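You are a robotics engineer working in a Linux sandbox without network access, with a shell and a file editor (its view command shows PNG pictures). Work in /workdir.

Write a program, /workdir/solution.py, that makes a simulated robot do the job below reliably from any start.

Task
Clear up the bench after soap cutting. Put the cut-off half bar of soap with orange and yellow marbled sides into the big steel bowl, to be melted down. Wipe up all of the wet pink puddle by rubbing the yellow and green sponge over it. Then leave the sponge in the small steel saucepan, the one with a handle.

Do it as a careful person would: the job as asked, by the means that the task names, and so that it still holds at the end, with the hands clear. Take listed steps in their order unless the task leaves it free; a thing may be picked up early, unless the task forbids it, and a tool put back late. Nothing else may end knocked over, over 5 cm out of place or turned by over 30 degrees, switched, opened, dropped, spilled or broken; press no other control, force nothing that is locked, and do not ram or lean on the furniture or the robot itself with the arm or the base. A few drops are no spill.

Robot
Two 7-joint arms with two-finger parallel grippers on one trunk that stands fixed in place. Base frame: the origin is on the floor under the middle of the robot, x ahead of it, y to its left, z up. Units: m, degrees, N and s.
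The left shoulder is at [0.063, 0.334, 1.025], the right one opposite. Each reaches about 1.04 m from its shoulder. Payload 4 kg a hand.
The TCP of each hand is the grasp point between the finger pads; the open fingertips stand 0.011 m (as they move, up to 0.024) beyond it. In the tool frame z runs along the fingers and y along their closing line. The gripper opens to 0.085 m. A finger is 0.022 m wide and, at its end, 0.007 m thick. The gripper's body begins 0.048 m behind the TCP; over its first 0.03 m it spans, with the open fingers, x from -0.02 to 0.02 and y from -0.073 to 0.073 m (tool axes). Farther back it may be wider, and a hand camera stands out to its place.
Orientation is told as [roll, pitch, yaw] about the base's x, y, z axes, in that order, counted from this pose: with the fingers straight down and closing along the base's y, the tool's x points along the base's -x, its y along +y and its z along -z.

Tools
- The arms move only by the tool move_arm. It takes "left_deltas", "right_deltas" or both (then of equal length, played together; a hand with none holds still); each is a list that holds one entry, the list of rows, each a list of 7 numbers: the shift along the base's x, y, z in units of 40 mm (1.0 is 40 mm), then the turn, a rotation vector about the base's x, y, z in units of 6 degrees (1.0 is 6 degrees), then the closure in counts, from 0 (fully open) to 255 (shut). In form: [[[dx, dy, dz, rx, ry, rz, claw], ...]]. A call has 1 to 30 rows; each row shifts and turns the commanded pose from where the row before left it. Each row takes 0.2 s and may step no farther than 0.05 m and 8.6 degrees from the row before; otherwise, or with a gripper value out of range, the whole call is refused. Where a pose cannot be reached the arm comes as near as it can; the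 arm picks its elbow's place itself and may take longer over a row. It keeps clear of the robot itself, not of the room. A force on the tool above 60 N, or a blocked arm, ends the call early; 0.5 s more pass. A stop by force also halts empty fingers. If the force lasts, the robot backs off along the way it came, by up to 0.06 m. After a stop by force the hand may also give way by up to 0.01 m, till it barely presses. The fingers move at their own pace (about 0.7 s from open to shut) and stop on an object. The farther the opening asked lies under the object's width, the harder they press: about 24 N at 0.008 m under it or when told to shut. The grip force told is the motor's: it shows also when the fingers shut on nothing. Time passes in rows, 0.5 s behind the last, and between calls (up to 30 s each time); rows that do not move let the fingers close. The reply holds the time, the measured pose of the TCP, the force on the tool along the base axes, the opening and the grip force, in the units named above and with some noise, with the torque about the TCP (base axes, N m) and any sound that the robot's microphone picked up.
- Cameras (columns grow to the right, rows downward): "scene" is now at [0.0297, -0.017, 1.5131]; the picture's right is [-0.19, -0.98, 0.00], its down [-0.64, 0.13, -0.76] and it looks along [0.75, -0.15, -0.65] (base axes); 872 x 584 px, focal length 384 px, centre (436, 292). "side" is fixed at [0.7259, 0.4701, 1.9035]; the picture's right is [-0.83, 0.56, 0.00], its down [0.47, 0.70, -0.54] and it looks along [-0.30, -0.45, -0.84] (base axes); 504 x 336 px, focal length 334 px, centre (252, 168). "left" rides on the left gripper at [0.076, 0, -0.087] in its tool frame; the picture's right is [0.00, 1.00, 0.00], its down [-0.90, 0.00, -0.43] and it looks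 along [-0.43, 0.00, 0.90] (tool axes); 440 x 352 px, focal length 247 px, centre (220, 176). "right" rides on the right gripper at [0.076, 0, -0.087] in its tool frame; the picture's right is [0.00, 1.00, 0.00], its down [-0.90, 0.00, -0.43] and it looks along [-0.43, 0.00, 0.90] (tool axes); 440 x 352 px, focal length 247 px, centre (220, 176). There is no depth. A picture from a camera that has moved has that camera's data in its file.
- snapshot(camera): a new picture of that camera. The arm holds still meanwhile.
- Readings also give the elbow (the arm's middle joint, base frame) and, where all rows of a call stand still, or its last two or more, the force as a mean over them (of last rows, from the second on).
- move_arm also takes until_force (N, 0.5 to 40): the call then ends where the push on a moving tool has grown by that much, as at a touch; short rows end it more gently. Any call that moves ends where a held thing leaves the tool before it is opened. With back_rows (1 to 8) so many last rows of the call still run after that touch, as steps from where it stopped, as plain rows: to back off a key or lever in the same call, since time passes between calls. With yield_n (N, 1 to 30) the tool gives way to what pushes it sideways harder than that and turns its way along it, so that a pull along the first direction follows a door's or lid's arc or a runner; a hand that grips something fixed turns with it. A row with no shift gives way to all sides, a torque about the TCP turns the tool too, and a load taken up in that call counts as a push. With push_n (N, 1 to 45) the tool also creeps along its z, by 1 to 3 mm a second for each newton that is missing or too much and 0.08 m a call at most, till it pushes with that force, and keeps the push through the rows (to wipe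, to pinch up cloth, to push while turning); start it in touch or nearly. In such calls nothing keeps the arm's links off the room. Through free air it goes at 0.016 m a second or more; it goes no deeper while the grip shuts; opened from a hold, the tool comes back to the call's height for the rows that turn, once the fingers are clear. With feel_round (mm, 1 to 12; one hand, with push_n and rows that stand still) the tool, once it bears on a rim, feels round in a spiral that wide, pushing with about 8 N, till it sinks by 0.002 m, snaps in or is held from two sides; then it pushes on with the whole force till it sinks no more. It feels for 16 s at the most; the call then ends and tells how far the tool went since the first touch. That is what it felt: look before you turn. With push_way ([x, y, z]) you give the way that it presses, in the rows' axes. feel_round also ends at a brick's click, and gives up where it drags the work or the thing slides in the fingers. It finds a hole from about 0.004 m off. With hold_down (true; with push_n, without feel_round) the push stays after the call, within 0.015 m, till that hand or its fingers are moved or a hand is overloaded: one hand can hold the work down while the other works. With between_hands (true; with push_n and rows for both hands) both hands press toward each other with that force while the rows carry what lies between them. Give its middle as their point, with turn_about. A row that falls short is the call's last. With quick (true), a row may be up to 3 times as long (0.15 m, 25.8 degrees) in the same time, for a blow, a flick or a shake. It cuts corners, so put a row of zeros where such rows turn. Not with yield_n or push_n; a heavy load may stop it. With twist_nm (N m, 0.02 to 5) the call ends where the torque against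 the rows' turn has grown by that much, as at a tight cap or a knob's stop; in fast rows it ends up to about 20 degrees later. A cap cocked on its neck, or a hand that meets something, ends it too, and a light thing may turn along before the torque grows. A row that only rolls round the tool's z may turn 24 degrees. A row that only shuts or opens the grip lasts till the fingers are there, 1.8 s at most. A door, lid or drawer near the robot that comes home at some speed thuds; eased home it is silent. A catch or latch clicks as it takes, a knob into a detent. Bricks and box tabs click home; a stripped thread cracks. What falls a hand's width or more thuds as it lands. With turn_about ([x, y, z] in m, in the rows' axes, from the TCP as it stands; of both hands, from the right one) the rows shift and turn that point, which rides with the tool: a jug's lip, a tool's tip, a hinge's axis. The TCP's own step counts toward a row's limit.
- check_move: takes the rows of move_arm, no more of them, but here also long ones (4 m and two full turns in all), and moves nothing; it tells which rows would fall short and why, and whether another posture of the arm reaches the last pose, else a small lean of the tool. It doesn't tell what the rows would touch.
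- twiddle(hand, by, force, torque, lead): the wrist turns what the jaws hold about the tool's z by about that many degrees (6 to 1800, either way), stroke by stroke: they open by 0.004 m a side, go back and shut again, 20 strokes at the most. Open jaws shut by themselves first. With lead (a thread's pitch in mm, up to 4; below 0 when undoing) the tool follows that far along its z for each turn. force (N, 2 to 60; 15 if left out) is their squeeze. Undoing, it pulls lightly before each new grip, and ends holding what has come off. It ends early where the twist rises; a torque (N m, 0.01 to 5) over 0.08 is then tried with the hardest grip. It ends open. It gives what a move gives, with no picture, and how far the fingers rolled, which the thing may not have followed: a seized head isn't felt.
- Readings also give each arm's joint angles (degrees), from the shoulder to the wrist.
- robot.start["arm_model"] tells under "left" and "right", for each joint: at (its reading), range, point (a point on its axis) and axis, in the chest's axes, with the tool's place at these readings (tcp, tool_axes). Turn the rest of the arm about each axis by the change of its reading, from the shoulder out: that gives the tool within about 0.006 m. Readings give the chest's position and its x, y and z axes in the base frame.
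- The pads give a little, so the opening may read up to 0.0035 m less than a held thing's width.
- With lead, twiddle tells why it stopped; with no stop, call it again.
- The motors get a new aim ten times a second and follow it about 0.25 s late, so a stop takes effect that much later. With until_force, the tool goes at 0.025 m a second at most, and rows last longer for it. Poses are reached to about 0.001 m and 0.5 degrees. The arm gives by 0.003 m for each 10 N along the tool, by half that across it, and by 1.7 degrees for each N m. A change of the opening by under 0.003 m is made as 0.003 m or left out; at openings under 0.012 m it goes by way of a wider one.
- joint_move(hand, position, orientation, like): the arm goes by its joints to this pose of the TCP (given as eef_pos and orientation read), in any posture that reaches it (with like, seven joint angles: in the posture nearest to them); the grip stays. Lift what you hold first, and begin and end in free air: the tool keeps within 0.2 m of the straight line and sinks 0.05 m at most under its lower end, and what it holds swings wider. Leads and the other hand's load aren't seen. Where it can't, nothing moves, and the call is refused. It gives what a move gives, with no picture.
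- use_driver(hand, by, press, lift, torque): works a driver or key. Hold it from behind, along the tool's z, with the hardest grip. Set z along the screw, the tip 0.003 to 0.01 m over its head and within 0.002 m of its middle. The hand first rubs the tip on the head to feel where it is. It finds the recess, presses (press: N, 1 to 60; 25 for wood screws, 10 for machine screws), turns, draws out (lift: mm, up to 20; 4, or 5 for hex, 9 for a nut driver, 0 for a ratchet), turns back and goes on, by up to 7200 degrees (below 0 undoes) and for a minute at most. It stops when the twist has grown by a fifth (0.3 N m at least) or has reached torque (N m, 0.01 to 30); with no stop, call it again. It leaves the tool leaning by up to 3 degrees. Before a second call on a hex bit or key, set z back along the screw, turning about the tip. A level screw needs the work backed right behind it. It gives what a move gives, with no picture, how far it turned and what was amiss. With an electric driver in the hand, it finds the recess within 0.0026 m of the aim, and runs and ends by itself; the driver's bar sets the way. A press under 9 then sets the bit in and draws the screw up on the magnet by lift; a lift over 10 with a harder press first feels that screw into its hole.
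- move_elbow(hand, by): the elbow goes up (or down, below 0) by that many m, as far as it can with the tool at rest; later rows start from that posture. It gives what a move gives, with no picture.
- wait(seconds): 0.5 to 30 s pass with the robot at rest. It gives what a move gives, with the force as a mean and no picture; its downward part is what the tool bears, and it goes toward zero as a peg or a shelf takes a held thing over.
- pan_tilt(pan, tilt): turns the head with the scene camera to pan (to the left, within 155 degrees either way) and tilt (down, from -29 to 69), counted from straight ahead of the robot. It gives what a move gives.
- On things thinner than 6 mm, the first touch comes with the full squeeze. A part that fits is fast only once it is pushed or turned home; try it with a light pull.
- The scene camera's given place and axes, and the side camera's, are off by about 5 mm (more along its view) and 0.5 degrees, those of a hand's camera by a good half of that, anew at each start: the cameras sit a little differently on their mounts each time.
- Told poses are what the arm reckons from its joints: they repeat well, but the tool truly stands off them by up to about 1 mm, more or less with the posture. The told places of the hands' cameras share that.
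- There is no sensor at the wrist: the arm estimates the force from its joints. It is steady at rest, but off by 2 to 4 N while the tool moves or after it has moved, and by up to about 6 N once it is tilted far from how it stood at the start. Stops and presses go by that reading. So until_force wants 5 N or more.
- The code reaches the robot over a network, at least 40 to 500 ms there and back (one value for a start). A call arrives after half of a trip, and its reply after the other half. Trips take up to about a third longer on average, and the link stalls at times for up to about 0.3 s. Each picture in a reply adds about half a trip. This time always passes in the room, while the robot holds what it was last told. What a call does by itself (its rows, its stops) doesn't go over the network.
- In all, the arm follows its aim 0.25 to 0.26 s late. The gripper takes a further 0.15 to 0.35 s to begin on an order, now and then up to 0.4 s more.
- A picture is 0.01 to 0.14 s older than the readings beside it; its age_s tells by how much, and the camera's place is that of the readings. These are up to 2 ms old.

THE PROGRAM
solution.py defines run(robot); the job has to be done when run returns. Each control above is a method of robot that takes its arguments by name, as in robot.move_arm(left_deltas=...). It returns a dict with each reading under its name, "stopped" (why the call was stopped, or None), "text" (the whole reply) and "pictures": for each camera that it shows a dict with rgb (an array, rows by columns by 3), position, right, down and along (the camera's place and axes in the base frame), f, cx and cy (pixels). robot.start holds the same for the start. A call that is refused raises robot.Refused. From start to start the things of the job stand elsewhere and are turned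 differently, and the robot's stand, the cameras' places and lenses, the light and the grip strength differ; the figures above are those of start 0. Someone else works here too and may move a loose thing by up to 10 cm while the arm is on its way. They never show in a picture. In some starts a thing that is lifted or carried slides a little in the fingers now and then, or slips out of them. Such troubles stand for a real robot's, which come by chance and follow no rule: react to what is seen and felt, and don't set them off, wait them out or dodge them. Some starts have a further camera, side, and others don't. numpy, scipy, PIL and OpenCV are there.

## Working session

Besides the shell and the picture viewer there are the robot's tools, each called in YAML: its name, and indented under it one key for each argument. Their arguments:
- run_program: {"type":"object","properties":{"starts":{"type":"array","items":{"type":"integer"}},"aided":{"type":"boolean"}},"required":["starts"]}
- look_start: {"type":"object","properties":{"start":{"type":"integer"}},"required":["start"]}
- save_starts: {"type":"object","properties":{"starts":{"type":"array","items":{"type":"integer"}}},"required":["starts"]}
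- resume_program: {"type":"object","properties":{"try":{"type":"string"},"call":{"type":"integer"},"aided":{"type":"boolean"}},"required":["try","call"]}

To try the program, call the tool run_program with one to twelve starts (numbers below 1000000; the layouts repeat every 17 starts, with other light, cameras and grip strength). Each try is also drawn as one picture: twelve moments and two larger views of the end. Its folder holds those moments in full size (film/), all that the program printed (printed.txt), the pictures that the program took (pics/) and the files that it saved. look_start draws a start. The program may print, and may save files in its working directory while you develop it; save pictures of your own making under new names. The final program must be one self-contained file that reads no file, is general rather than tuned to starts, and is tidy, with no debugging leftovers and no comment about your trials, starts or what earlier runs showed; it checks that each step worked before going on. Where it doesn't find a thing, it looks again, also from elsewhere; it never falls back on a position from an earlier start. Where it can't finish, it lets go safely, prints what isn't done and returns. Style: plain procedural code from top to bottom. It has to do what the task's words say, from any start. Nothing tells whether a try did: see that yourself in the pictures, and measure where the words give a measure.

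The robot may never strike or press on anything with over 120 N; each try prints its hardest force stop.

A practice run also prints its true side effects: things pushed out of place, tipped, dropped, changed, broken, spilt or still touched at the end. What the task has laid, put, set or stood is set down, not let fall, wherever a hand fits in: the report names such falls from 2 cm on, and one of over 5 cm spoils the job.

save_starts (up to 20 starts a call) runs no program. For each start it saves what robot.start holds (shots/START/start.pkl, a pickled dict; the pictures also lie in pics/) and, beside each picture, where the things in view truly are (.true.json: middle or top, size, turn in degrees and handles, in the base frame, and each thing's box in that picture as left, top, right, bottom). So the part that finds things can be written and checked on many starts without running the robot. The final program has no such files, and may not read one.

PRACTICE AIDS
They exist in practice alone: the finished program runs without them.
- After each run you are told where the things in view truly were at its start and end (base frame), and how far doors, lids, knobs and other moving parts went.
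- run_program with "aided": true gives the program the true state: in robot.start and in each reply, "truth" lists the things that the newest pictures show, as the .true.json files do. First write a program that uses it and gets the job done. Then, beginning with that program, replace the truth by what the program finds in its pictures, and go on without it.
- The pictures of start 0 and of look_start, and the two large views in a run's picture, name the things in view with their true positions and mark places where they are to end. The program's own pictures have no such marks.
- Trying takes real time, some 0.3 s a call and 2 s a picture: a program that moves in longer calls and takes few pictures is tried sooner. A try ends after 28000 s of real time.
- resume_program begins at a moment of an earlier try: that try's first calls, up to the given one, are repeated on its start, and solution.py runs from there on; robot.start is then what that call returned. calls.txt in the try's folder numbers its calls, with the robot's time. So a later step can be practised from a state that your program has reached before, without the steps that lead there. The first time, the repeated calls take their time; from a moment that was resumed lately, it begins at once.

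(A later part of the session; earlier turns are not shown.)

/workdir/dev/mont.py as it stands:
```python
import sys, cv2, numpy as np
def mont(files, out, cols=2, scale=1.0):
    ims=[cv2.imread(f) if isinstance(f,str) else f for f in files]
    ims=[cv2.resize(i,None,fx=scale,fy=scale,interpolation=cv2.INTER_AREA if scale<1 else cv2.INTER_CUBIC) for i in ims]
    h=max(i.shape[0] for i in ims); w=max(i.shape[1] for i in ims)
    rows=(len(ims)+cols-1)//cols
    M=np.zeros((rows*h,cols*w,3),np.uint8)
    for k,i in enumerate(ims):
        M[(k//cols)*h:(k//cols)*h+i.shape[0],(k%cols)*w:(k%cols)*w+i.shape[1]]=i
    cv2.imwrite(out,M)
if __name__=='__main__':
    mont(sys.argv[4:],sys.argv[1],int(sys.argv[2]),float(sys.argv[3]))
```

```bash
cd /workdir && wc -l dev/core.py dev/tail.py && cat dev/core.py
```

```text
  839 dev/core.py
   50 dev/tail.py
  889 total
"""Clear up the bench: soap into the bowl, wipe up the puddle, sponge into the saucepan."""
import cv2
import numpy as np
from scipy import ndimage
from scipy.spatial import cKDTree
from scipy.spatial.transform import Rotation

BENCH = 0.86            # height of the bench top
HOVER = BENCH + 0.2     # height of the TCP on its way, above every rim
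REACH = 0.8             # farthest work, level distance from a shoulder
CELL = 0.002            # cell of the maps seen from above
ZONE = (np.array([0.6, 0.0]), np.array([0.3, 0.85]))    # middle and half size of the area searched
SIDE = {'left': 1, 'right': -1}
OPEN = 0.085
ATTEMPTS = 8

# sides: those across the length; skin: the colour of one face; play: opening to spare; squeeze: share of the width asked
SOAP = dict(name='soap', length=0.092, sides=(0.021, 0.039), skin='orange', play=0.016, squeeze=0.0, offset=0.036)
SPONGE = dict(name='sponge', length=0.09, sides=(0.06, 0.032), skin='green', play=0.026, squeeze=0.65, offset=0.012)
BOWL = dict(name='bowl', radius=0.125, height=0.124)
PAN = dict(name='saucepan', radius=0.0675, height=0.072)

now = {}        # the newest readings
claw = {}       # the closure asked of each hand
places = {}     # where things were last seen


# ---------------------------------------------------------------- moving

def unit(angle):
    return np.array([np.cos(np.radians(angle)), np.sin(np.radians(angle))])


def note(reply):
    now.update(reply)
    return reply


def shoulder(hand):
    return np.array([0.06, SIDE[hand] * 0.33])


def nearer_hand(*spots):
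    return min(SIDE, key=lambda hand: max(np.linalg.norm(spot - shoulder(hand)) for spot in spots))


def twist_of(hand, spot, yaw):
    """How far the wrist is wound at this yaw; it can go from 0 to 360 degrees, and no further."""
    out = spot[:2] - shoulder(hand)
    return SIDE[hand] * (yaw - np.degrees(np.arctan2(out[1], out[0]))) % 360


def yaw_of(hand, spot, twist):
    out = spot[:2] - shoulder(hand)
    return SIDE[hand] * twist + np.degrees(np.arctan2(out[1], out[0]))


def attitude(hand, spot, yaw, tilt=(0, 0)):
    """Fingers down at this yaw and tilt, leaning outward only as much as the arm needs to get there."""
    out = spot[:2] - shoulder(hand)
    distance = np.linalg.norm(out)
    upper_arm, forearm, tool = 0.421, 0.314, 0.309
    for lean in np.radians(np.arange(0, 46, 0.5)):
        ahead, up = distance - tool * np.sin(lean), spot[2] + tool * np.cos(lean) - 1.025
        span = np.hypot(ahead, up)
        bend = np.arccos(np.clip((span ** 2 + forearm ** 2 - upper_arm ** 2) / (2 * span * forearm), -1, 1))
        if span < 0.715 and np.degrees(np.arctan2(up, ahead) - bend - lean) < 22:
            break
    outward = Rotation.from_rotvec(lean * np.array([out[1], -out[0], 0]) / distance)
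    return outward * Rotation.from_euler('z', yaw, degrees=True) * Rotation.from_rotvec([*tilt, 0], degrees=True)


def pose(hand):
    turn = Rotation.from_euler('xyz', now[hand + '_orientation'], degrees=True)
    quaternion = turn.as_quat()
    return np.array(now[hand + '_eef_pos']), turn, np.degrees(2 * np.arctan2(quaternion[2], quaternion[3]))


def play(robot, hand, steps, **options):
    """Plays steps of shift (m) and turn (degrees); tells whether they ran to their end."""
    rows = [[float(v) for v in np.divide(step, [0.04] * 3 + [6] * 3)] + [claw[hand]] for step in steps]
    for first in range(0, len(rows), 30):
        if note(robot.move_arm(**{hand + '_deltas': [rows[first:first + 30]]}, **options))['stopped']:
            return False
    return True


def move(robot, hand, goal, yaw=None, tilt=(0, 0), step=0.04, **options):
    """A straight move of the TCP; tells whether it ran to its end."""
    goal = np.array([*goal[:2], max(goal[2], BENCH + 0.012)])
    start, turn, start_yaw = pose(hand)
    twists = twist_of(hand, start, start_yaw), twist_of(hand, goal, start_yaw if yaw is None else yaw)
    tilts = (attitude(hand, start, start_yaw).inv() * turn).as_rotvec(degrees=True)[:2], tilt
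    count = int(np.ceil(max(np.linalg.norm(goal - start) / step, abs(twists[1] - twists[0]) / 8, 1)))
    while True:
        way = zip(*(np.linspace(*ends, count + 1) for ends in ((start, goal), twists, tilts)))
        path = [attitude(hand, spot, yaw_of(hand, spot, twist), lean) for spot, twist, lean in way]
        turns = [(after * before.inv()).as_rotvec(degrees=True) for before, after in zip(path, path[1:])]
        if np.linalg.norm(turns, axis=1).max() < 8.4:
            return play(robot, hand, [[*(goal - start) / count, *turn] for turn in turns], **options)
        count += 1


def rise(robot, hand, height=HOVER):
    spot = pose(hand)[0]
    return spot[2] > height - 0.005 or move(robot, hand, [*spot[:2], height], step=0.025)


def travel(robot, hand, spot, yaw, height=HOVER):
    return rise(robot, hand, min(height, HOVER)) and move(robot, hand, [*spot, height], yaw, step=0.035)


def grip(robot, hand, width):
    claw[hand] = int(np.clip(round((1 - width / OPEN) * 255), 0, 255))
    play(robot, hand, [[0] * 6])


def holding(hand):
    return claw[hand] > 0 and now[hand + '_width'] > 0.012 and now[hand + '_finger_force'] > 2


def rest_spot(hand):
    return np.array([0.4, SIDE[hand] * 0.5, BENCH + 0.34])


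def unfold(robot, hand):
    """Brings the arm into its working posture, elbow up and wrist free to turn."""
    twist = float(twist_of(hand, rest_spot(hand), SIDE[hand] * 90))
    note(robot.joint_move(hand=hand, position=rest_spot(hand).tolist(), orientation=[0, 0, SIDE[hand] * 90],
                          like=[twist - 90, 15, 0, 70, 0, 95, 180 - twist]))


def park(robot):
    """Both hands go up and aside, out of the head's view."""
    for hand in SIDE:
        if np.linalg.norm(pose(hand)[0] - rest_spot(hand)) > 0.02:
            rise(robot, hand)
            move(robot, hand, rest_spot(hand), SIDE[hand] * 90)


# ---------------------------------------------------------------- pictures

def plane(centre, half, height):
    x, y = np.meshgrid(*[c + np.arange(-h, h + 1e-6, CELL) for c, h in zip(centre, np.broadcast_to(half, 2))])
    return np.dstack([x, y, np.full_like(x, height)])


def sample(pic, image, points, blank=0.0):
    """What an image laid over the picture shows at these points of the room."""
    rays = points - pic['position']
    depth = np.maximum(rays @ pic['along'], 1e-4)
    col = pic['cx'] - 0.5 + pic['f'] * (rays @ pic['right']) / depth
    row = pic['cy'] - 0.5 + pic['f'] * (rays @ pic['down']) / depth
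    return cv2.remap(image.astype('f4'), col.astype('f4'), row.astype('f4'), cv2.INTER_LINEAR, borderValue=(blank,) * 3)


def add_colours(pic):
    """Sorts the pixels by their colour against that of the bench, which takes out light and colour cast."""
    light = np.log(cv2.GaussianBlur(pic['rgb'].astype('f4'), (0, 0), 0.7) + 8)
    tone = np.dstack([light[..., 0] - light[..., 1], light[..., 1] - light[..., 2], light[..., 1]])
    seen = sample(pic, tone, plane((0.65, 0), (0.2, 0.8), BENCH)).reshape(-1, 3)
    wood = seen[((seen > [0.02, 0.2, 4.7]) & (seen < [0.3, 0.6, 6])).all(1)]
    pic['tone'] = tone - (np.median(wood, 0) if len(wood) > 100 else [0.15, 0.38, 5.25])
    red, yellow, bright = np.moveaxis(pic['tone'], -1, 0)
    lit = bright > -0.9
    pic['orange'] = (red - 0.14 * yellow > 0.11) & (yellow > -0.2) & lit
    pic['gold'] = (red + 0.09 * bright > 0.05) & (yellow > 0.15) & lit & ~pic['orange']
    pic['soap'] = pic['orange'] | pic['gold']
    pic['green'] = (red < -0.45) & (yellow > -0.15)
    pic['sponge'] = pic['green'] | ((yellow + 0.5 * bright > 0.28) & (red < 0.12)) | ((red < -0.15) & (yellow > 0.2))
    pic['pink'] = (red - 0.4 * yellow > 0.1) & (yellow < -0.17) & (yellow > -0.5) & lit
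    pic['bench'] = (np.abs(red - 0.25 * yellow) < 0.07) & (np.abs(yellow - 0.05) < 0.38) & (bright > -0.5)
    pic['wood'] = pic['bench'] & (np.abs(yellow) < 0.15) & (bright > -0.3)
    pic['steel'] = (np.abs(red - 0.35 * yellow) < 0.08) & (yellow < -0.1) & (bright > -1.2)
    pic['black'] = (np.abs(red + 0.15) < 0.15) & (yellow < 0) & (bright < -0.55)
    return pic


def look(robot, camera):
    pic = note(robot.snapshot(camera=camera))['pictures'][camera]
    return add_colours({key: np.asarray(value) for key, value in pic.items()})


def head_look(robot, spot):
    """A picture from the head, turned toward this spot."""
    note(robot.pan_tilt(pan=float(np.degrees(np.arctan2(spot[1], spot[0]))), tilt=48))
    return look(robot, 'scene')


def views(robot, side):
    """Pictures of the whole bench, this side first: from the head, and then from the hands."""
    for y in (0.3 * side, -0.3 * side, 0.0):
        park(robot)
        yield head_look(robot, (0.6, y))
    for hand in sorted(SIDE, key=lambda h: -side * SIDE[h]):
        for y in (0.55, 0.35, 0.15):
            park(robot)
            spot = np.array([0.52, SIDE[hand] * y])
            travel(robot, hand, spot, yaw_of(hand, spot, 30), BENCH + 0.32)
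            yield look(robot, hand)


def spread(image, kernel):
    kernel = (kernel / np.abs(kernel).sum()).astype('f4')
    return cv2.filter2D(image.astype('f4'), -1, kernel, borderType=cv2.BORDER_CONSTANT)


def rectangle(length, width, yaw):
    offsets = plane((0, 0), CELL * np.ceil(np.hypot(length, width) / 2 / CELL + 1), 0)[..., :2]
    outside = np.maximum(np.abs(offsets @ unit(yaw)) - length / 2, np.abs(offsets @ unit(yaw + 90)) - width / 2)
    return np.clip(0.5 - outside / CELL, 0, 1)


def contrast(image, length, width, yaw, margin, weight=1.0):
    """Mean of a map in a rectangle less its mean in a margin round it, for every place of the rectangle."""
    inner, outer = length * width, (length + 2 * margin) * (width + 2 * margin)
    inside = spread(image, rectangle(length, width, yaw))
    whole = spread(image, rectangle(length + 2 * margin, width + 2 * margin, yaw))
    return inside - weight * (whole * outer - inside * inner) / (outer - inner)


def peaks(score, grid, floor, count=4):
    """The best places within reach, as (score, place)."""
    spots = grid[..., :2]
    score = np.where(np.min([np.linalg.norm(spots - shoulder(h), axis=-1) for h in SIDE], 0) < REACH, score, -np.inf)
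    found = []
    while len(found) < count and score.max() > floor:
        found.append((score.max(), spots[np.unravel_index(score.argmax(), score.shape)]))
        score[np.linalg.norm(spots - found[-1][1], axis=-1) < 0.07] = -np.inf
    return found


# ---------------------------------------------------------------- finding things in one picture

def bench_top(pic):
    """Which cells of the search zone lie on the bench."""
    wood = ndimage.binary_opening(sample(pic, pic['wood'], plane(*ZONE, BENCH)) > 0.5, iterations=6)
    top = np.zeros(wood.shape, 'u1')
    if wood.any():
        cv2.fillConvexPoly(top, cv2.convexHull(cv2.findNonZero(wood.astype('u1'))), 1)
    return top > 0


def spot_soap(pic):
    """An orange strip with marbling beside it, or a marbled face."""
    grid = plane(*ZONE, BENCH + 0.02)
    top = ndimage.binary_dilation(bench_top(pic), iterations=12)
    orange, gold = (top * sample(pic, pic[colour], grid) for colour in ('orange', 'gold'))
    best = np.zeros(top.shape)
    for yaw in range(0, 180, 12):
        marbled = spread(gold, rectangle(0.14, 0.07, yaw))
        strip = contrast(orange, 0.088, 0.018, yaw, 0.025, 1.5) * np.clip(0.5 + 12 * marbled, 0, 1)
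        face = contrast(orange + gold, 0.09, 0.04, yaw, 0.025, 1.5) * np.clip(8 * marbled, 0, 1)
        best = np.maximum.reduce([best, strip, 0.7 * face])
    return peaks(best, grid, 0.25)


def spot_sponge(pic):
    """A green rectangle, or a yellow one with some green."""
    grid = plane(*ZONE, BENCH + 0.032)
    top = ndimage.binary_dilation(bench_top(pic), iterations=25)
    colour = top * sample(pic, 0.6 * pic['sponge'] + 0.4 * pic['green'], grid)
    return peaks(np.max([contrast(colour, 0.09, 0.06, yaw, 0.02) for yaw in range(0, 180, 15)], 0), grid, 0.25)


def rim_scores(pic, vessel, centre, half):
    """How much of a vessel's rim shows as an edge, for every place of its middle."""
    radius = vessel['radius']
    grid = plane(centre, np.add(half, radius + 0.01), BENCH + vessel['height'])
    held = ndimage.binary_dilation(ndimage.binary_opening(pic['green'], iterations=18), np.ones((3, 3)), iterations=16)
    tone = sample(pic, np.where(held[..., None], np.nan, pic['tone']), grid, np.nan)
    slope = (cv2.Sobel(tone, -1, 1, 0) + 1j * cv2.Sobel(tone, -1, 0, 1)) / 8
    edges = np.nan_to_num((slope ** 2).sum(-1)) / np.nan_to_num((np.abs(slope) ** 2).sum(-1) + 0.03 ** 2, nan=1)
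    offsets = plane((0, 0), CELL * np.ceil(radius / CELL + 5), 0) @ [1, 1j, 0]
    ring = np.exp(-0.5 * ((np.abs(offsets) - radius) / 0.003) ** 2 + 2j * np.angle(offsets))
    score = (spread(edges.real, ring.real) + spread(edges.imag, ring.imag)) * 2 / np.pi
    score /= np.maximum(spread(np.isfinite(slope[..., 0]), np.abs(ring)), 0.6)
    return np.where((np.abs(grid[..., :2] - centre) <= half).all(-1), score, -1), grid


def find_handle(pic, centre):
    """A thin black bar that stands out from this middle, as (score, direction)."""
    angles = np.arange(0, 360, 2)
    along, across = unit(angles).T[:, None], unit(angles + 90).T[:, None]

    def dark(radii, aside):
        spots = centre + along * np.reshape(radii, (-1, 1)) + across * aside
        return sample(pic, pic['black'], np.dstack([spots, np.full(spots.shape[:2], BENCH + 0.085)])).mean(1)

    bar = np.linspace(0.11, 0.2, 10)
    scores = [dark(bar, s) - dark(bar, s - 0.028) - dark(bar, s + 0.028) - 0.5 * dark([0.25, 0.265], s) for s in (-0.01, 0, 0.01)]
    score = ndimage.gaussian_filter1d(np.max(scores, 0), 0.7, mode='wrap')
    return score.max(), angles[score.argmax()]


def note_vessels(pic):
    """Looks for bowl and saucepan in a wide picture; a closer look stands unless the vessel has moved."""
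    found = {BOWL['name']: peaks(*rim_scores(pic, BOWL, *ZONE), 0.5, 1)}
    score, grid = rim_scores(pic, PAN, *ZONE)
    steel = spread(sample(pic, pic['steel'], grid), rectangle(0.08, 0.08, 0))
    pans = [(s + 0.4 * find_handle(pic, spot)[0], spot) for s, spot in peaks(score + 0.3 * steel, grid, 0.6, 6)]
    found[PAN['name']] = sorted((pan for pan in pans if pan[0] > 0.95), key=lambda pan: -pan[0])[:1]
    for name, hits in found.items():
        for _, spot in hits:
            if name not in places or np.linalg.norm(spot - places[name]) > 0.035:
                places[name] = spot
            if name == PAN['name']:
                places['handle'] = find_handle(pic, spot)[1]
    return [name for name in found if found[name]]


def pink_patches(pics, centre, half):
    """The flat pink patches that any of the pictures show, largest first, as (area, share of bare bench round it, cells)."""
    grid = plane(centre, half, BENCH)
    pink, bench = (np.max([sample(pic, pic[colour], grid) for pic in pics], 0) for colour in ('pink', 'bench'))
< truncated lines 320-529 >
... shortest free way over the bench to a place where the fingers fit round the block."""
    hand, centre, size = block['hand'], block['centre'], np.array([block['length'], block['width']]) / 2
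    axes = unit([block['yaw'], block['yaw'] + 90])
    in_way = points[points[:, 2] > block['top'] - block['height'] + 0.008][:, :2]
    grid = plane(*ZONE, BENCH)[..., :2]
    off_bench = cKDTree(grid[~bench_top(block['wide'])])

    def gap(spot):
        return np.sort((np.abs((in_way - spot) @ axes) - size).max(1))[:4].mean()

    slides = []
    for shift in (distance * unit(angle) for distance in (0.02, 0.04, 0.06, 0.08) for angle in range(0, 360, 15)):
        free = all(gap(centre + part * shift) > min(gap(centre), 0.004) - 0.002 for part in (0.25, 0.5, 0.75, 1))
        if free and off_bench.query(centre + shift)[0] > 0.025:
            rooms = []
            for yaw in (block['yaw'], block['yaw'] + 180):
                for offset in (-0.6 * thing['offset'], 0, 0.6 * thing['offset']):
                    spot = np.array([*(centre + shift + offset * unit(yaw)), BENCH + max(block['height'], 0.026) + 0.002])
                    rooms.append(clearance(points, spot, attitude(hand, spot, yaw), min(block['width'] + thing['play'], OPEN)))
            slides.append((min(max(rooms), 0.008) - 0.1 * np.linalg.norm(shift), shift))
    return max(slides, key=lambda slide: slide[0])[1] if slides else None


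# ---------------------------------------------------------------- picking and placing

def slide_clear(robot, thing, block):
    """Presses the shut fingertips on a block that is hemmed in and draws it into the open."""
    hand, centre = block['hand'], block['centre']
    behind = scan(robot, hand, centre, 250)[1]
    park(robot)
    block = dict(block, wide=head_look(robot, centre))
    note_vessels(block['wide'])
    points = obstacles(np.vstack([block['cloud'], behind]), block)
    shift = plan_slide(thing, block, points)
    if shift is None:
        return
    presses = []
    for offset in (0, -0.012, 0.012):
        tip = np.array([*(centre + offset * unit(block['yaw'])), 0.0])
        tip[2] = top_at(block, tip[:2])
        for twist in range(30, 331, 20):
            for tilt in ((0, 0), (-20, 0), (20, 0), (0, -20), (0, 20)):
                yaw = yaw_of(hand, tip, twist)
                turn = attitude(hand, tip, yaw, tilt)
                back = turn.apply([0, 0, 1])
                room = min(clearance(points, tip + 0.024 * back + [*part * shift, 0], turn, 0) for part in (0, 0.5, 1))
                presses.append((min(room, 0.004) - 0.2 * abs(offset) - 0.0002 * np.abs(tilt).sum(), tip + 0.024 * back, yaw, tilt, back))
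    _, spot, yaw, tilt, back = max(presses, key=lambda press: press[0])
    above = spot + 0.07 * back
    travel(robot, hand, above[:2], yaw, max(HOVER, above[2]))
    grip(robot, hand, 0)
    move(robot, hand, above, yaw, tilt, step=0.025)
    move(robot, hand, spot - 0.012 * back, yaw, tilt, step=0.006, until_force=5)
    if pose(hand)[0][2] < spot[2] + 0.01:
        count = int(np.ceil(np.linalg.norm(shift) / 0.005))
        play(robot, hand, [[0] * 6] * 2 + [[*shift / count, 0, 0, 0, 0]] * count, push_n=5, push_way=[0, 0, -1])
        places[thing['name']] = centre + shift
    move(robot, hand, pose(hand)[0] + 0.07 * back, yaw, tilt, step=0.02)


def still_there(robot, block):
    score, centre, yaw = match_top(look(robot, block['hand']), block, 0.04)
    along, across = np.abs((centre - block['centre']) @ unit([block['yaw'], block['yaw'] + 90]))
    return score > 0.25 and along < 0.01 and across < 0.006 and abs(yaw - block['yaw']) < 10


def pick(robot, thing, block, failed):
    """Takes the block and lifts it; gives the grasp, or None. Failed lists where and why earlier picks ended."""
    hand = block['hand']
    grasp = plan_grasp(thing, block)
    spot, yaw, tilt, back = (grasp[key] for key in ('spot', 'yaw', 'tilt', 'back'))
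    before = [reason for place, reason in failed if np.linalg.norm(block['centre'] - place) < 0.005]
    if (grasp['room'] < -0.003 or 'blocked' in before) and before.count('slid') < 2:
        failed.append((block['centre'], 'slid'))
        slide_clear(robot, thing, block)
        return None
    above = spot + back * 0.075
    travel(robot, hand, above[:2], yaw, max(HOVER, above[2]))
    grip(robot, hand, grasp['opening'])
    for goal, options in ((above, dict(step=0.025)), (spot, dict(step=0.01, until_force=7))):
        move(robot, hand, goal, yaw, tilt, **options)
        blocked = pose(hand)[0][2] > goal[2] + 0.008
        if blocked or not ('gone' in before or still_there(robot, block)):
            failed.append((block['centre'], 'blocked' if blocked else 'gone'))
            move(robot, hand, above, yaw, tilt, step=0.02)
            return None
    grip(robot, hand, thing['squeeze'] * block['width'])
    if not holding(hand):
        grip(robot, hand, grasp['opening'])
    if move(robot, hand, above, yaw, tilt, step=0.015):
        rise(robot, hand)
    return grasp if holding(hand) else None


def offset_in_hand(pic, block, grasp):
    """How far ahead of the TCP the middle of the held block sits, judged by its end nearest to the camera."""
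    spot, turn, _ = pose(block['hand'])
    along = np.arange(-0.09, 0.02, 0.001)
    line = spot + turn.apply([[a, 0, block['height'] - grasp['hang'] - 0.003] for a in along])
    seen = ndimage.binary_opening(sample(pic, pic[block['colour']], line[None])[0] > 0.5, iterations=4)
    offset = along[seen.argmax()] + block['length'] / 2
    return offset if seen.any() and abs(offset - grasp['offset']) < 0.025 else grasp['offset']


def find_rim(pic, vessel, half):
    hits = peaks(*rim_scores(pic, vessel, places[vessel['name']], half), 0.35, 1)
    return hits[0][1] if hits else None


def find_vessel(robot, vessel, side):
    """Looks for a vessel from the head, again from other angles, and then from the hands."""
    return any(vessel['name'] in note_vessels(pic) for pic in views(robot, side))


def hover_over(robot, hand, vessel):
    """Brings the hand to where its camera has the rim in view, and measures the rim from there."""
    for attempt in range(4):
        spot = places[vessel['name']]
        yaw = yaw_of(hand, spot, 110)
        if not travel(robot, hand, spot + (0.05 * unit(yaw) if vessel is PAN else 0), yaw, HOVER + 0.03):
            return None
        pic = look(robot, hand)
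        centre = find_rim(pic, vessel, 0.12)
        if centre is None:
            note_vessels(head_look(robot, spot))
            continue
        places[vessel['name']] = centre
        if np.linalg.norm(centre - spot) < 0.03:
            return pic
    return None


def put_in(robot, vessel, block, grasp):
    """Sets the held block down on the floor of the vessel; tells whether it was let go there."""
    hand = block['hand']
    floor = BENCH + 0.005 + grasp['hang']
    tilt = (0, grasp['tilt'][1] / 2)
    for attempt in range(4):
        pic = hover_over(robot, hand, vessel)
        if pic is None or not holding(hand):
            return False
        centre, yaw = places[vessel['name']], pose(hand)[2]
        spot = centre - np.clip(offset_in_hand(pic, block, grasp), -0.03, 0.018) * unit(yaw)
        move(robot, hand, [*spot, HOVER + 0.01], yaw, tilt)
        move(robot, hand, [*spot, floor + vessel['height'] + 0.015], yaw, tilt, step=0.02)
        if vessel is PAN and attempt < 3:
            seen = find_rim(look(robot, hand), vessel, 0.04)
            if seen is None or np.linalg.norm(seen - centre) > 0.008:
                continue
        if not holding(hand):
            return False
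        touched = not move(robot, hand, [*spot, floor - 0.025], yaw, tilt, step=0.008, until_force=5)
        height = pose(hand)[0][2]
        if not holding(hand):
            return False
        if touched and height < floor + 0.025:
            if vessel is PAN:
                move(robot, hand, [*spot, max(height + 0.004, BENCH + 0.048)], yaw, tilt)
            grip(robot, hand, min(block['width'] + 0.024, 0.081))
            move(robot, hand, [*spot, HOVER], yaw, step=0.015)
            return True
    return False


def lies_in(block, vessel):
    """Whether the block lies inside the rim, as the picture taken of the block shows it."""
    name = vessel['name']
    if name not in places or np.linalg.norm(block['centre'] - places[name]) > vessel['radius'] + 0.1:
        return False
    centre = find_rim(block['pic'], vessel, 0.12)
    if centre is not None:
        places[name] = centre
    inside = np.linalg.norm(block['centre'] - places[name]) < 0.7 * vessel['radius']
    return inside and block['top'] < BENCH + vessel['height'] + 0.01


def put_back(robot, hand, grasp):
    """Sets what the hand still holds down where it was taken from."""
    if holding(hand):
        above = grasp['spot'] + 0.075 * grasp['back']
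        travel(robot, hand, above[:2], grasp['yaw'])
        move(robot, hand, above, grasp['yaw'], grasp['tilt'], step=0.025)
        move(robot, hand, grasp['spot'] - 0.015 * grasp['back'], grasp['yaw'], grasp['tilt'], step=0.008, until_force=5)
        grip(robot, hand, grasp['opening'])
        move(robot, hand, above, grasp['yaw'], grasp['tilt'], step=0.02)


# ---------------------------------------------------------------- the puddle

def find_puddle(robot, side):
    """The cells of the puddle, as a hand sees them from above, and the points round it."""
    for pic in views(robot, side):
        for area, bare, cells in pink_patches([pic], *ZONE):
            spot = cells.mean(0)
            hand = nearer_hand(spot)
            if area > 0.001 and bare > 0.7 and np.linalg.norm(spot - shoulder(hand)) < REACH:
                pics, cloud = scan(robot, hand, spot)
                patches = [p for p in pink_patches(pics, spot, 0.08) if p[0] > 0.001 and p[1] > 0.6]
                if patches:
                    return patches[0][2], cloud
    return None, None


def wipe(robot, hand, cells, points, offset, hang):
    """Rubs the sponge to and fro over the cells, lane by lane, with the hand turned to where it has room."""
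    plans = []
    for twist in range(30, 331, 15):
        yaw = yaw_of(hand, cells.mean(0), twist)
        axes = unit([yaw, yaw + 90])
        low, high = (cells @ axes).min(0), (cells @ axes).max(0)
        spare = max((high[0] - low[0] + 0.024 - SPONGE['length']) / 2, 0)
        lanes = (low[0] + high[0]) / 2 - offset + np.linspace(-spare, spare, 1 + int(np.ceil(2 * spare / 0.05)))
        middle, stroke = (low[1] + high[1]) / 2, max(high[1] - low[1], 0.05)
        spots = [np.array([*axes @ [lane, middle + s * stroke], BENCH + hang]) for lane in lanes for s in (-0.5, 0, 0.5)]
        sponge = (offset - 0.045, offset + 0.045, 0, 0.033, -hang)
        room = min(clearance(points, spot, attitude(hand, spot, yaw), 0.044, [sponge]) for spot in spots)
        plans.append((min(room, 0.015) - 0.002 * len(lanes) - 1e-5 * abs(twist - 110), yaw, spots[::3], stroke))
    _, yaw, starts, stroke = max(plans, key=lambda plan: plan[0])
    count = int(np.ceil(stroke / 0.011))
    ahead = np.array([*unit(yaw + 90), 0, 0, 0, 0]) * stroke / count
    if not travel(robot, hand, starts[0][:2], yaw):
        return
    for start in starts:
        if not (move(robot, hand, start + [0, 0, 0.027], yaw, step=0.025) and holding(hand)):
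            return
        move(robot, hand, start - [0, 0, 0.012], yaw, step=0.004, until_force=5)
        if pose(hand)[0][2] > start[2] + 0.024:
            return
        for _ in range(2):
            if not (holding(hand) and play(robot, hand, [[0] * 6] * 2 + [ahead] * count + [-ahead] * count, push_n=7)):
                return
        move(robot, hand, [*pose(hand)[0][:2], start[2] + 0.027], yaw, step=0.01)


def puddle_left(robot, hand, cells):
    """The cells in and round the puddle that are still pink, and the hand's picture of them."""
    spot = cells.mean(0)
    yaw = yaw_of(hand, spot, 110)
    travel(robot, hand, spot + 0.06 * unit(yaw), yaw, HOVER + 0.05)
    pics = [look(robot, hand), head_look(robot, spot)]
    note_vessels(pics[1])
    near = cKDTree(cells)
    wet = [patch for pic in pics for _, bare, patch in pink_patches([pic], spot, 0.09) if bare > 0.6 and near.query(patch)[0].min() < 0.015]
    return np.vstack(wet + [np.zeros((0, 2))]), pics[0]


# ---------------------------------------------------------------- the job

def soap_into_bowl(robot):
    if BOWL['name'] not in places and not find_vessel(robot, BOWL, 1):
        return False
    failed, hand = [], None
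    for attempt in range(ATTEMPTS + 1):
        block = locate(robot, SOAP, 1, hand)
        if block is None:
            return False
        if lies_in(block, BOWL):
            return True
        hand = block['hand']
        grasp = pick(robot, SOAP, block, failed) if attempt < ATTEMPTS else None
        if grasp:
            put_in(robot, BOWL, block, grasp)
            put_back(robot, hand, grasp)
            places[SOAP['name']] = pose(hand)[0][:2]
    return False


def wipe_and_stow(robot):
    """Tells whether the puddle is gone and whether the sponge lies in the saucepan."""
    if PAN['name'] not in places:
        find_vessel(robot, PAN, -1)
    cells, cloud = find_puddle(robot, -1)
    wet, wiped, rounds = cells, False, 0 if cells is None else 4
    hand = None if cells is None else nearer_hand(cells.mean(0), places.get(PAN['name'], cells.mean(0)))
    failed = []
    for attempt in range(ATTEMPTS + 1):
        block = locate(robot, SPONGE, -1, hand)
        if block is None:
            break
        if lies_in(block, PAN) and (wiped or not rounds):
            return wiped, True
        hand = block['hand']
        grasp = pick(robot, SPONGE, block, failed) if attempt < ATTEMPTS else None
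        if not grasp:
            continue
        offset = grasp['offset']
        while rounds and not wiped and holding(hand):
            note_vessels(head_look(robot, cells.mean(0)))
            wipe(robot, hand, wet, obstacles(cloud, block), offset, grasp['hang'])
            if holding(hand):
                wet, pic = puddle_left(robot, hand, cells)
                wiped, rounds, offset = not len(wet), rounds - 1, offset_in_hand(pic, block, grasp)
        if holding(hand) and PAN['name'] in places:
            put_in(robot, PAN, block, grasp)
        put_back(robot, hand, grasp)
        places[SPONGE['name']] = pose(hand)[0][:2]
    return wiped, False


def run(robot):
    note(robot.start)
    places.clear()
    claw.update(left=0, right=0)
    for hand in SIDE:
        unfold(robot, hand)
    for y in (-0.3, 0.3):
        note_vessels(head_look(robot, (0.6, y)))
    if not soap_into_bowl(robot):
        print('Not done: the soap is not in the bowl.')
    wiped, stowed = wipe_and_stow(robot)
    if not wiped:
        print('Not done: the puddle is not wiped up.')
    if not stowed:
        print('Not done: the sponge is not in the saucepan.')
    park(robot)
```

```bash
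cd /workdir && cat dev/tail.py && cat dev/ev.py && cat dev/sv.py && cat dev/h.py && ls runs | tail -20
```

```text
# ---- development trace
import pickle, traceback
TRACE, SHOTS = [], []
def brief(v):
        return '{' + ' '.join('%s=%s' % (k, brief(x)) for k, x in v.items() if k in ('centre', 'yaw', 'length', 'width', 'top', 'room', 'spot', 'tilt', 'opening', 'offset', 'name')) + '}'
    if isinstance(v, (list, tuple)):
        return '[' + ' '.join(brief(x) for x in v[:6]) + ']'
    if isinstance(v, np.ndarray):
        return brief(v.tolist()) if v.size < 5 else 'arr%s' % (v.shape,)
    if isinstance(v, (float, np.floating)):
        return '%.3f' % v
    return str(v)[:30] if isinstance(v, (str, int, np.integer, bool, np.bool_, type(None))) else ''
def traced(name):
    f = globals()[name]
    def g(*a, **k):
        if name == 'scan':
            TRACE.append('%6.1f scan #%d' % (now['t'], len(SHOTS)))
        r = f(*a, **k)
        extra = ''
        if name in ('move', 'grip') or (name == 'play' and k.get('push_n')):
            h = a[1]
            extra = ' at %s %s F%s w%.3f f%.0f %s' % (brief(now[h + '_eef_pos']), np.round(now[h + '_orientation']), np.round(now[h + '_contact_force']), now[h + '_width'], now[h + '_finger_force'], (now['stopped'] or '')[:70])
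            odd = [l for l in now['text'].split('\n') if not l.startswith(('left_', 'right_', 't:', 'chest', 'head', 'stopped in')) and 'allow a turn' not in l]
            extra += ' '.join(odd)
            a = a[2:] if name != 'play' else ()
        elif name == 'play':
            return r
        elif name == 'look':
            SHOTS.append((a[1], {q: r[q] for q in ('rgb', 'position', 'right', 'down', 'along', 'f', 'cx', 'cy')}, {q: v for q, v in now.items() if q not in ('pictures', 'text')}))
            return r
        else:
            a = [x for x in a if isinstance(x, np.ndarray) and x.size < 5]
        TRACE.append('%6.1f #%d %s%s -> %s%s' % (now['t'], len(SHOTS) - 1, name, brief(a), brief(r), extra))
        return r
    globals()[name] = g
for _n in 'move grip play look scan measure blocks_in plan_grasp match_top still_there pick offset_in_hand peaks put_in lies_in puddle_left note_vessels find_puddle slide_clear plan_slide'.split():
    if _n in globals():
        traced(_n)
_run = run
def run(robot):
    try:
        _run(robot)
    except Exception:
        print(traceback.format_exc()[-700:])
    finally:
        open('out.txt', 'w').write('\n'.join(TRACE))
        pickle.dump(SHOTS, open('shots.pkl', 'wb'))
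import sys,glob,re
# compact event list per run
for d in sorted(sum([glob.glob('/workdir/runs/'+a) for a in sys.argv[1:]],[]),key=lambda d:(d.split('_start')[0],int(d.split('_start')[1]))):
    o=[]; last=''
    for l in open(d+'/out.txt'):
        m=re.match(r'\s*([\d.]+) #(\d+) (\w+)(.*?) -> (.*)',l)
        if not m: continue
        t,k,n,a,r=m.groups()
        if n=='plan_grasp':
            g=dict(re.findall(r'(\w+)=(\[.*?\]|\S+?)[ }]',r)); o.append('G#%s(r%d o%d l%s)'%(k,float(g['room'])*1e3,float(g['offset'])*1e3,g['tilt']) if g else 'G-')
        elif n=='match_top': last=r
        elif n=='still_there' and r!='True': o.append('MOVED#%s(%s)'%(k,last[1:6]))
        elif n=='measure' and r=='None': o.append('NOBLOCK#'+k)
        elif n=='pick' and r=='None': o.append('NOPICK')
        elif n=='put_in': o.append('put' if r=='True' else 'NOPUT')
        elif n=='lies_in' and r=='True': o.append('IN')
        elif n=='plan_slide': o.append('DRAG#%s:%s'%(k,r))
        elif n=='offset_in_hand': o.append('h%d'%(float(r)*1e3))
        elif n=='puddle_left': o.append('dry' if r.startswith('[[]') else 'WET#'+k)
        elif n in('move','play','grip'):
            z=re.search(r' at \[\S+ \S+ (\S+)\]',r).group(1)
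            if 'left the tool' in r or 'held thing' in r: o.append('SLIP#%s@%s'%(k,z))
            elif 'changed by' in r: o.append('t'+z[2:])
            elif 'stopped' in r: o.append('STOP#%s@%s'%(k,z))
            x=re.search(r' f\d+ (.*)',r).group(1)
            if x and 'stopped' not in x and 'stops so far' not in x: o.append('[%s]'%x[:60])
    print(d.split('/')[-1],' '.join(o))
import sys,pickle,glob,cv2,numpy as np
from mont import mont
# sv.py cols scale run:idx,idx ...
ims=[]
for a in sys.argv[3:]:
    run,idx=a.split(':'); S=pickle.load(open('/workdir/runs/%s/shots.pkl'%run,'rb'))
    for i in idx.split(','):
        cam,p,n=S[int(i)]; im=p['rgb'][...,::-1].copy()
        if cam=='scene': im=im[100:452,216:656].copy()
        cv2.putText(im,run[4:]+' #'+i,(3,16),0,0.6,(255,0,0),2); ims.append(im)
mont(ims,'m1.png',int(sys.argv[1]),float(sys.argv[2]))
import sys,pickle,glob,cv2,numpy as np
from mont import mont
import core
from core import *
def shots(run): return pickle.load(open('/workdir/runs/%s/shots.pkl'%run,'rb'))
def pic(S,i): return add_colours(dict(S[i][1]))
def proj(p,P):
    Q=np.asarray(P)-p['position']; z=Q@p['along']
    return np.stack([p['cx']+p['f']*(Q@p['right'])/z,p['cy']+p['f']*(Q@p['down'])/z],-1)
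def hmap(Q,c,half=.14,grow=0):
    g=plane(c,half,0); ij=np.round((Q[:,:2]-g[0,0,:2])/CELL).astype(int); ok=(ij>=0).all(1)&(ij<g.shape[0]).all(1)
    Hm=np.full(g.shape[:2],-1.); np.maximum.at(Hm,(ij[ok,1],ij[ok,0]),Q[ok,2]-BENCH)
    if grow: Hm=cv2.dilate(Hm,np.ones((2,2)))
    col=cv2.applyColorMap(np.clip((Hm+.01)/.13*255,0,255).astype('u1'),cv2.COLORMAP_TURBO); col[Hm<-.5]=255
    return cv2.transpose(col)[::-1,::-1]
def top(p,c,z,half=.14): return cv2.transpose(sample(p,p['rgb'],plane(c,half,z)).astype('u1')[...,::-1])[::-1,::-1]
def target(S,i):
    a,b,c=[np.array(S[k][2][S[k][0]+'_eef_pos'])[:2] for k in(i-2,i-1,i)]
    m=(a+b)/2; return m-(c-m)/9
007_start14
007_start3
007_start7
007_start9
008_start2
008_start4
008_start5
008_start6
008_start8
009_start10
009_start15
009_start16
009_start20
012_start0
013_start0
014_start10
014_start13
014_start14
014_start20
014_start4
```

```bash
cd /workdir && sed -n 315,535p dev/core.py
```

```text
    pink, bench = (np.max([sample(pic, pic[colour], grid) for pic in pics], 0) for colour in ('pink', 'bench'))
    pink = ndimage.binary_fill_holes(ndimage.binary_closing(pink > 0.5, iterations=2))
    labels = ndimage.label(ndimage.binary_opening(pink))[0]
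    found = []
    for label in 1 + np.flatnonzero(np.bincount(labels.ravel())[1:] > 8):
        distance = ndimage.distance_transform_edt(labels != label) * CELL
        cells = grid[labels == label][:, :2]
        found.append((len(cells) * CELL ** 2, bench[(distance > 0.005) & (distance < 0.015)].mean(), cells))
    return sorted(found, key=lambda patch: -patch[0])


def match_top(pic, block, half):
    """Where the top of a measured block shows now, as (score, middle, yaw)."""
    grid = plane(block['centre'], half + 0.07, block['top'])
    votes = sample(pic, pic[block['colour']] - 0.5, grid)
    near = (np.abs(grid[..., :2] - block['centre']) <= half).all(-1)
    yaws = block['yaw'] + np.arange(-15, 16, 3)
    scores = np.array([np.where(near, contrast(votes, block['length'], block['width'], yaw, 0.008), -1) for yaw in yaws])
    best = np.unravel_index(scores.argmax(), scores.shape)
    return scores[best], grid[best[1:]][:2], yaws[best[0]]


# ---------------------------------------------------------------- measuring in depth

def stereo(first, second, target):
    """The points round the target that two pictures from a hand both show."""
    base = second['position'] - first['position']
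    across = base / np.linalg.norm(base)
    ahead = across * across[2] - [0, 0, 1]
    axes = np.array([across, np.cross(ahead, across), ahead])
    axes /= np.linalg.norm(axes, axis=1, keepdims=True)
    aim = axes @ ([*target, BENCH + 0.04] - first['position'])
    focal = 250
    col, row = np.meshgrid(aim[0] / aim[2] + np.arange(-290, 170) / focal, aim[1] / aim[2] + np.arange(-170, 170) / focal)
    rays = np.dstack([col, row, np.ones_like(col)]) @ axes
    pair = [sample(pic, pic['rgb'], pic['position'] + rays).round().astype('u1') for pic in (first, second)]
    matcher = cv2.StereoSGBM_create(0, 128, 5, P1=600, P2=2400, disp12MaxDiff=1, preFilterCap=63, uniquenessRatio=10,
                                    speckleWindowSize=100, speckleRange=2, mode=cv2.STEREO_SGBM_MODE_HH)
    shift = matcher.compute(*pair) / 16
    points = first['position'] + rays * (focal * np.linalg.norm(base) / np.maximum(shift, 1))[..., None]
    good = (shift > 1) & (points[..., 2] > BENCH - 0.02)
    for pic in (first, second):
        fingers = (pic['tone'][..., 2] < -0.7) & (np.indices(pic['rgb'].shape[:2])[0] > pic['cy'] + 20)
        good &= sample(pic, ~ndimage.binary_dilation(fingers, iterations=5), points) > 0.99
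    return points[good]


def cloud_of(pics, target):
    """The points that at least two of the three pairs of pictures agree on."""
    clouds = [stereo(pics[i], pics[i - 1], target) for i in range(3)]
    agreed = []
    for i, cloud in enumerate(clouds):
        others = cKDTree(np.vstack([clouds[i - 1], clouds[i - 2]]))
        agreed.append(cloud[others.query(cloud, distance_upper_bound=0.002)[0] < 1])
    return np.vstack(agreed)


def colour_share(pics, colour, points):
    parts = [points[None, first:first + 30000] for first in range(0, len(points), 30000)]
    return np.mean([np.concatenate([sample(pic, pic[colour], part)[0] for part in parts]) for pic in pics], 0)


def blocks_in(pics, cloud, thing):
    """The raised lumps of the thing's colour, each with the rectangle that it fills."""
    raised = cloud[(cloud[:, 2] > BENCH + 0.009) & (cloud[:, 2] < BENCH + 0.16)]
    chosen = raised[colour_share(pics, thing['name'], raised) > 0.55] if len(raised) else raised
    if not len(chosen):
        return []
    cells = tuple(((chosen - chosen.min(0)) / [0.004, 0.004, 0.006]).astype(int).T)
    filled = np.zeros(np.max(cells, 1) + 1)
    np.add.at(filled, cells, 1)
    labels = ndimage.label(filled > 2, np.ones((3, 3, 3)))[0][cells]
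    blocks = []
    for label in 1 + np.flatnonzero(np.bincount(labels)[1:] > 500):
        points = chosen[labels == label]
        spans = np.percentile(points[:, :2] @ unit(np.arange(270)), [2, 98], axis=0)
        sizes, middles = spans[1] - spans[0], spans.mean(0)
        yaw = np.argmin(sizes[:180] + 3 * sizes[90:])
        plain = colour_share(pics, thing['skin'], points).mean() > 0.6
        blocks.append(dict(centre=middles[yaw] * unit(yaw) + middles[yaw + 90] * unit(yaw + 90), yaw=yaw,
                           length=sizes[yaw], width=sizes[yaw + 90], top=np.percentile(points[:, 2], 80),
                           colour=thing['skin' if plain else 'name'], points=points, cloud=cloud, pic=pics[0]))
    return blocks


def scan(robot, hand, spot, twist=70):
    """Three pictures from above a spot, and the points that they show."""
    yaw = yaw_of(hand, spot, twist)
    rise(robot, hand)
    grip(robot, hand, OPEN)
    pics = []
    for along, across in ((0.005, -0.035), (0.005, 0.035), (0.05, 0)):
        travel(robot, hand, spot + along * unit(yaw) + across * unit(yaw + 90), yaw, HOVER + 0.02)
        pics.append(look(robot, hand))
    return pics, cloud_of(pics, spot)


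def measure(robot, hand, thing, spot):
    """The soap or sponge near this spot, or None; what shows only in part gets a look from other sides."""
    for twist in (70, 160, 250):
        blocks = blocks_in(*scan(robot, hand, spot, twist), thing)
        blocks = [b for b in blocks if b['length'] < 0.11 and 0.012 < b['width'] < np.hypot(*thing['sides']) + 0.006]
        if not blocks:
            return None
        block = max(blocks, key=lambda b: b['length'] - 0.1 * np.linalg.norm(b['centre'] - spot))
        if block['length'] > 0.075 and (twist > 70 or np.linalg.norm(block['centre'] - spot) < 0.045):
            height = max(thing['sides'], key=lambda side: abs(side - block['width']))
            error = block['top'] - BENCH - height
            if abs(error) < 0.008:
                block.update(top=BENCH + height, points=block['points'] - [0, 0, error])
            places[thing['name']] = block['centre']
            return dict(block, length=thing['length'], height=height, hand=hand)
        spot = block['centre']
    return None


def locate(robot, thing, side, hand=None):
    """Finds the soap or sponge: where it was last, or else wherever a view of the bench suggests."""
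    last = places.get(thing['name'])
    block = None if last is None else measure(robot, hand or nearer_hand(last), thing, last)
    if block:
        return block
    tried = []
    for pic in views(robot, side):
        hits = spot_soap(pic) if thing is SOAP else spot_sponge(pic)
        if last is not None:
            hits = [(score - np.linalg.norm(spot - last), spot) for score, spot in hits if np.linalg.norm(spot - last) < 0.35]
        for _, spot in sorted(hits, key=lambda hit: -hit[0]):
            if all(np.linalg.norm(spot - old) > 0.04 for old in tried):
                tried.append(spot)
                park(robot)
                block = measure(robot, hand or nearer_hand(spot), thing, spot)
                if block:
                    return block
    return None


# ---------------------------------------------------------------- room for the hand

def obstacles(cloud, block=None):
    """The highest points of what stands about; steel mirrors too much to be measured, so the vessels are drawn in."""
    points = cloud[cloud[:, 2] > BENCH + 0.012]
    if block:
        inside = np.abs((points[:, :2] - block['centre']) @ unit([block['yaw'], block['yaw'] + 90]))
        own = (inside < np.array([block['length'], block['width']]) / 2 + 0.014).all(1) & (points[:, 2] < block['top'] + 0.008)
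        points = points[~own]
    points = points[np.argsort(-points[:, 2])]
    _, first, count = np.unique(np.round(points / 0.004), axis=0, return_index=True, return_counts=True)
    points = points[first[count > 3]]
    for vessel in (BOWL, PAN):
        if vessel['name'] in places:
            centre, radius = places[vessel['name']], vessel['radius']
            drawn = [[*(centre + r * unit(a)), BENCH + vessel['height']] for r in (radius - 0.006, radius + 0.003) for a in range(0, 360, 2)]
            if vessel is PAN:
                drawn += [[*(centre + r * unit(places['handle'] + a)), BENCH + 0.098] for r in np.arange(0.09, 0.23, 0.005) for a in (-5, 0, 5)]
            points = np.vstack([points[np.linalg.norm(points[:, :2] - centre, axis=1) > radius + 0.005], drawn])
    return points


def tip_length(opening):
    """How far the fingertips stand beyond the TCP."""
    return np.interp(opening, [0, 0.04, 0.06, 0.074, OPEN], [0.024, 0.023, 0.019, 0.016, 0.011])


def clearance(points, spot, turn, opening, extra=()):
    """The least room between the points and a hand that comes down along its fingers to this pose."""
    tip, gap = tip_length(opening), opening / 2
    # each part: from and to along the hand, from and to across it, and how far behind the TCP it begins
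    parts = np.array([(-0.011, 0.011, gap, gap + 0.014, -tip), (-0.016, 0.016, 0, gap + 0.032, 0.044 - tip),
                      (-0.02, 0.02, 0, 0.07, 0.065 - tip), (-0.098, 0.056, 0, 0.015, 0.083),
                      (-0.08, 0.04, 0, 0.047, 0.1), *extra])
    along, across, up = turn.inv().apply(points - spot).T[..., None]
    room = np.max([parts[:, 0] - along, along - parts[:, 1], parts[:, 2] - np.abs(across), np.abs(across) - parts[:, 3],
                   parts[:, 4] - up], 0).min(1)
    return np.sort(room)[:4].mean() if len(room) else 1.0


def top_at(block, spot):
    under = block['points'][np.abs((block['points'][:, :2] - spot) @ unit(block['yaw'])) < 0.015]
    return np.percentile(under[:, 2], 80) if len(under) else block['top']


def plan_grasp(thing, block):
    """The grasp across the block that leaves the hand room and is most upright and nearest to the middle."""
    hand = block['hand']
    points = obstacles(block['cloud'], block)
    points = points[np.linalg.norm(points[:, :2] - block['centre'], axis=1) < 0.17]
    opening = min(block['width'] + thing['play'], OPEN)
    tilts = [(roll, pitch) for roll in (0, -6, 6, -12, 12, -18, 18) for pitch in (0, -20, 20)]
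    grasps = []
    for yaw in (block['yaw'], block['yaw'] + 180):
        twist = twist_of(hand, block['centre'], yaw)
        for offset in np.linspace(-thing['offset'], thing['offset'], 9) if 12 < twist < 348 else []:
            spot = block['centre'] - offset * unit(yaw)
            top = top_at(block, spot)
            for tilt in tilts if thing is SOAP else tilts[:3]:
                dips = np.abs(np.sin(np.radians(tilt))) * [opening / 2 + 0.007, 0.011]
                tips = max(top - 0.021, BENCH + 0.005 + dips.sum())
                if tilt[0] == 0 or tips + dips[0] < top - 0.005:
                    turn = attitude(hand, np.array([*spot, top]), yaw, tilt)
                    back = turn.apply([0, 0, 1])
                    goal = np.array([*spot, tips + 0.01]) + 0.013 * back
                    room = clearance(points, goal, turn, opening)
                    merit = min(room, 0.005) - 5 * offset ** 2 - np.abs(tilt) @ [0.0004, 0.0003] - 1e-5 * abs(twist - 110)
                    grasps.append(dict(merit=merit, room=room, spot=goal, yaw=yaw, tilt=tilt, back=back, opening=opening,
                                       offset=offset, hang=goal[2] - top + block['height']))
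    return max(grasps, key=lambda grasp: grasp['merit'])


def plan_slide(thing, block, points):
    """The shortest free way over the bench to a place where the fingers fit round the block."""
    hand, centre, size = block['hand'], block['centre'], np.array([block['length'], block['width']]) / 2
    axes = unit([block['yaw'], block['yaw'] + 90])
    in_way = points[points[:, 2] > block['top'] - block['height'] + 0.008][:, :2]
    grid = plane(*ZONE, BENCH)[..., :2]
    off_bench = cKDTree(grid[~bench_top(block['wide'])])

    def gap(spot):
        return np.sort((np.abs((in_way - spot) @ axes) - size).max(1))[:4].mean()

    slides = []
```

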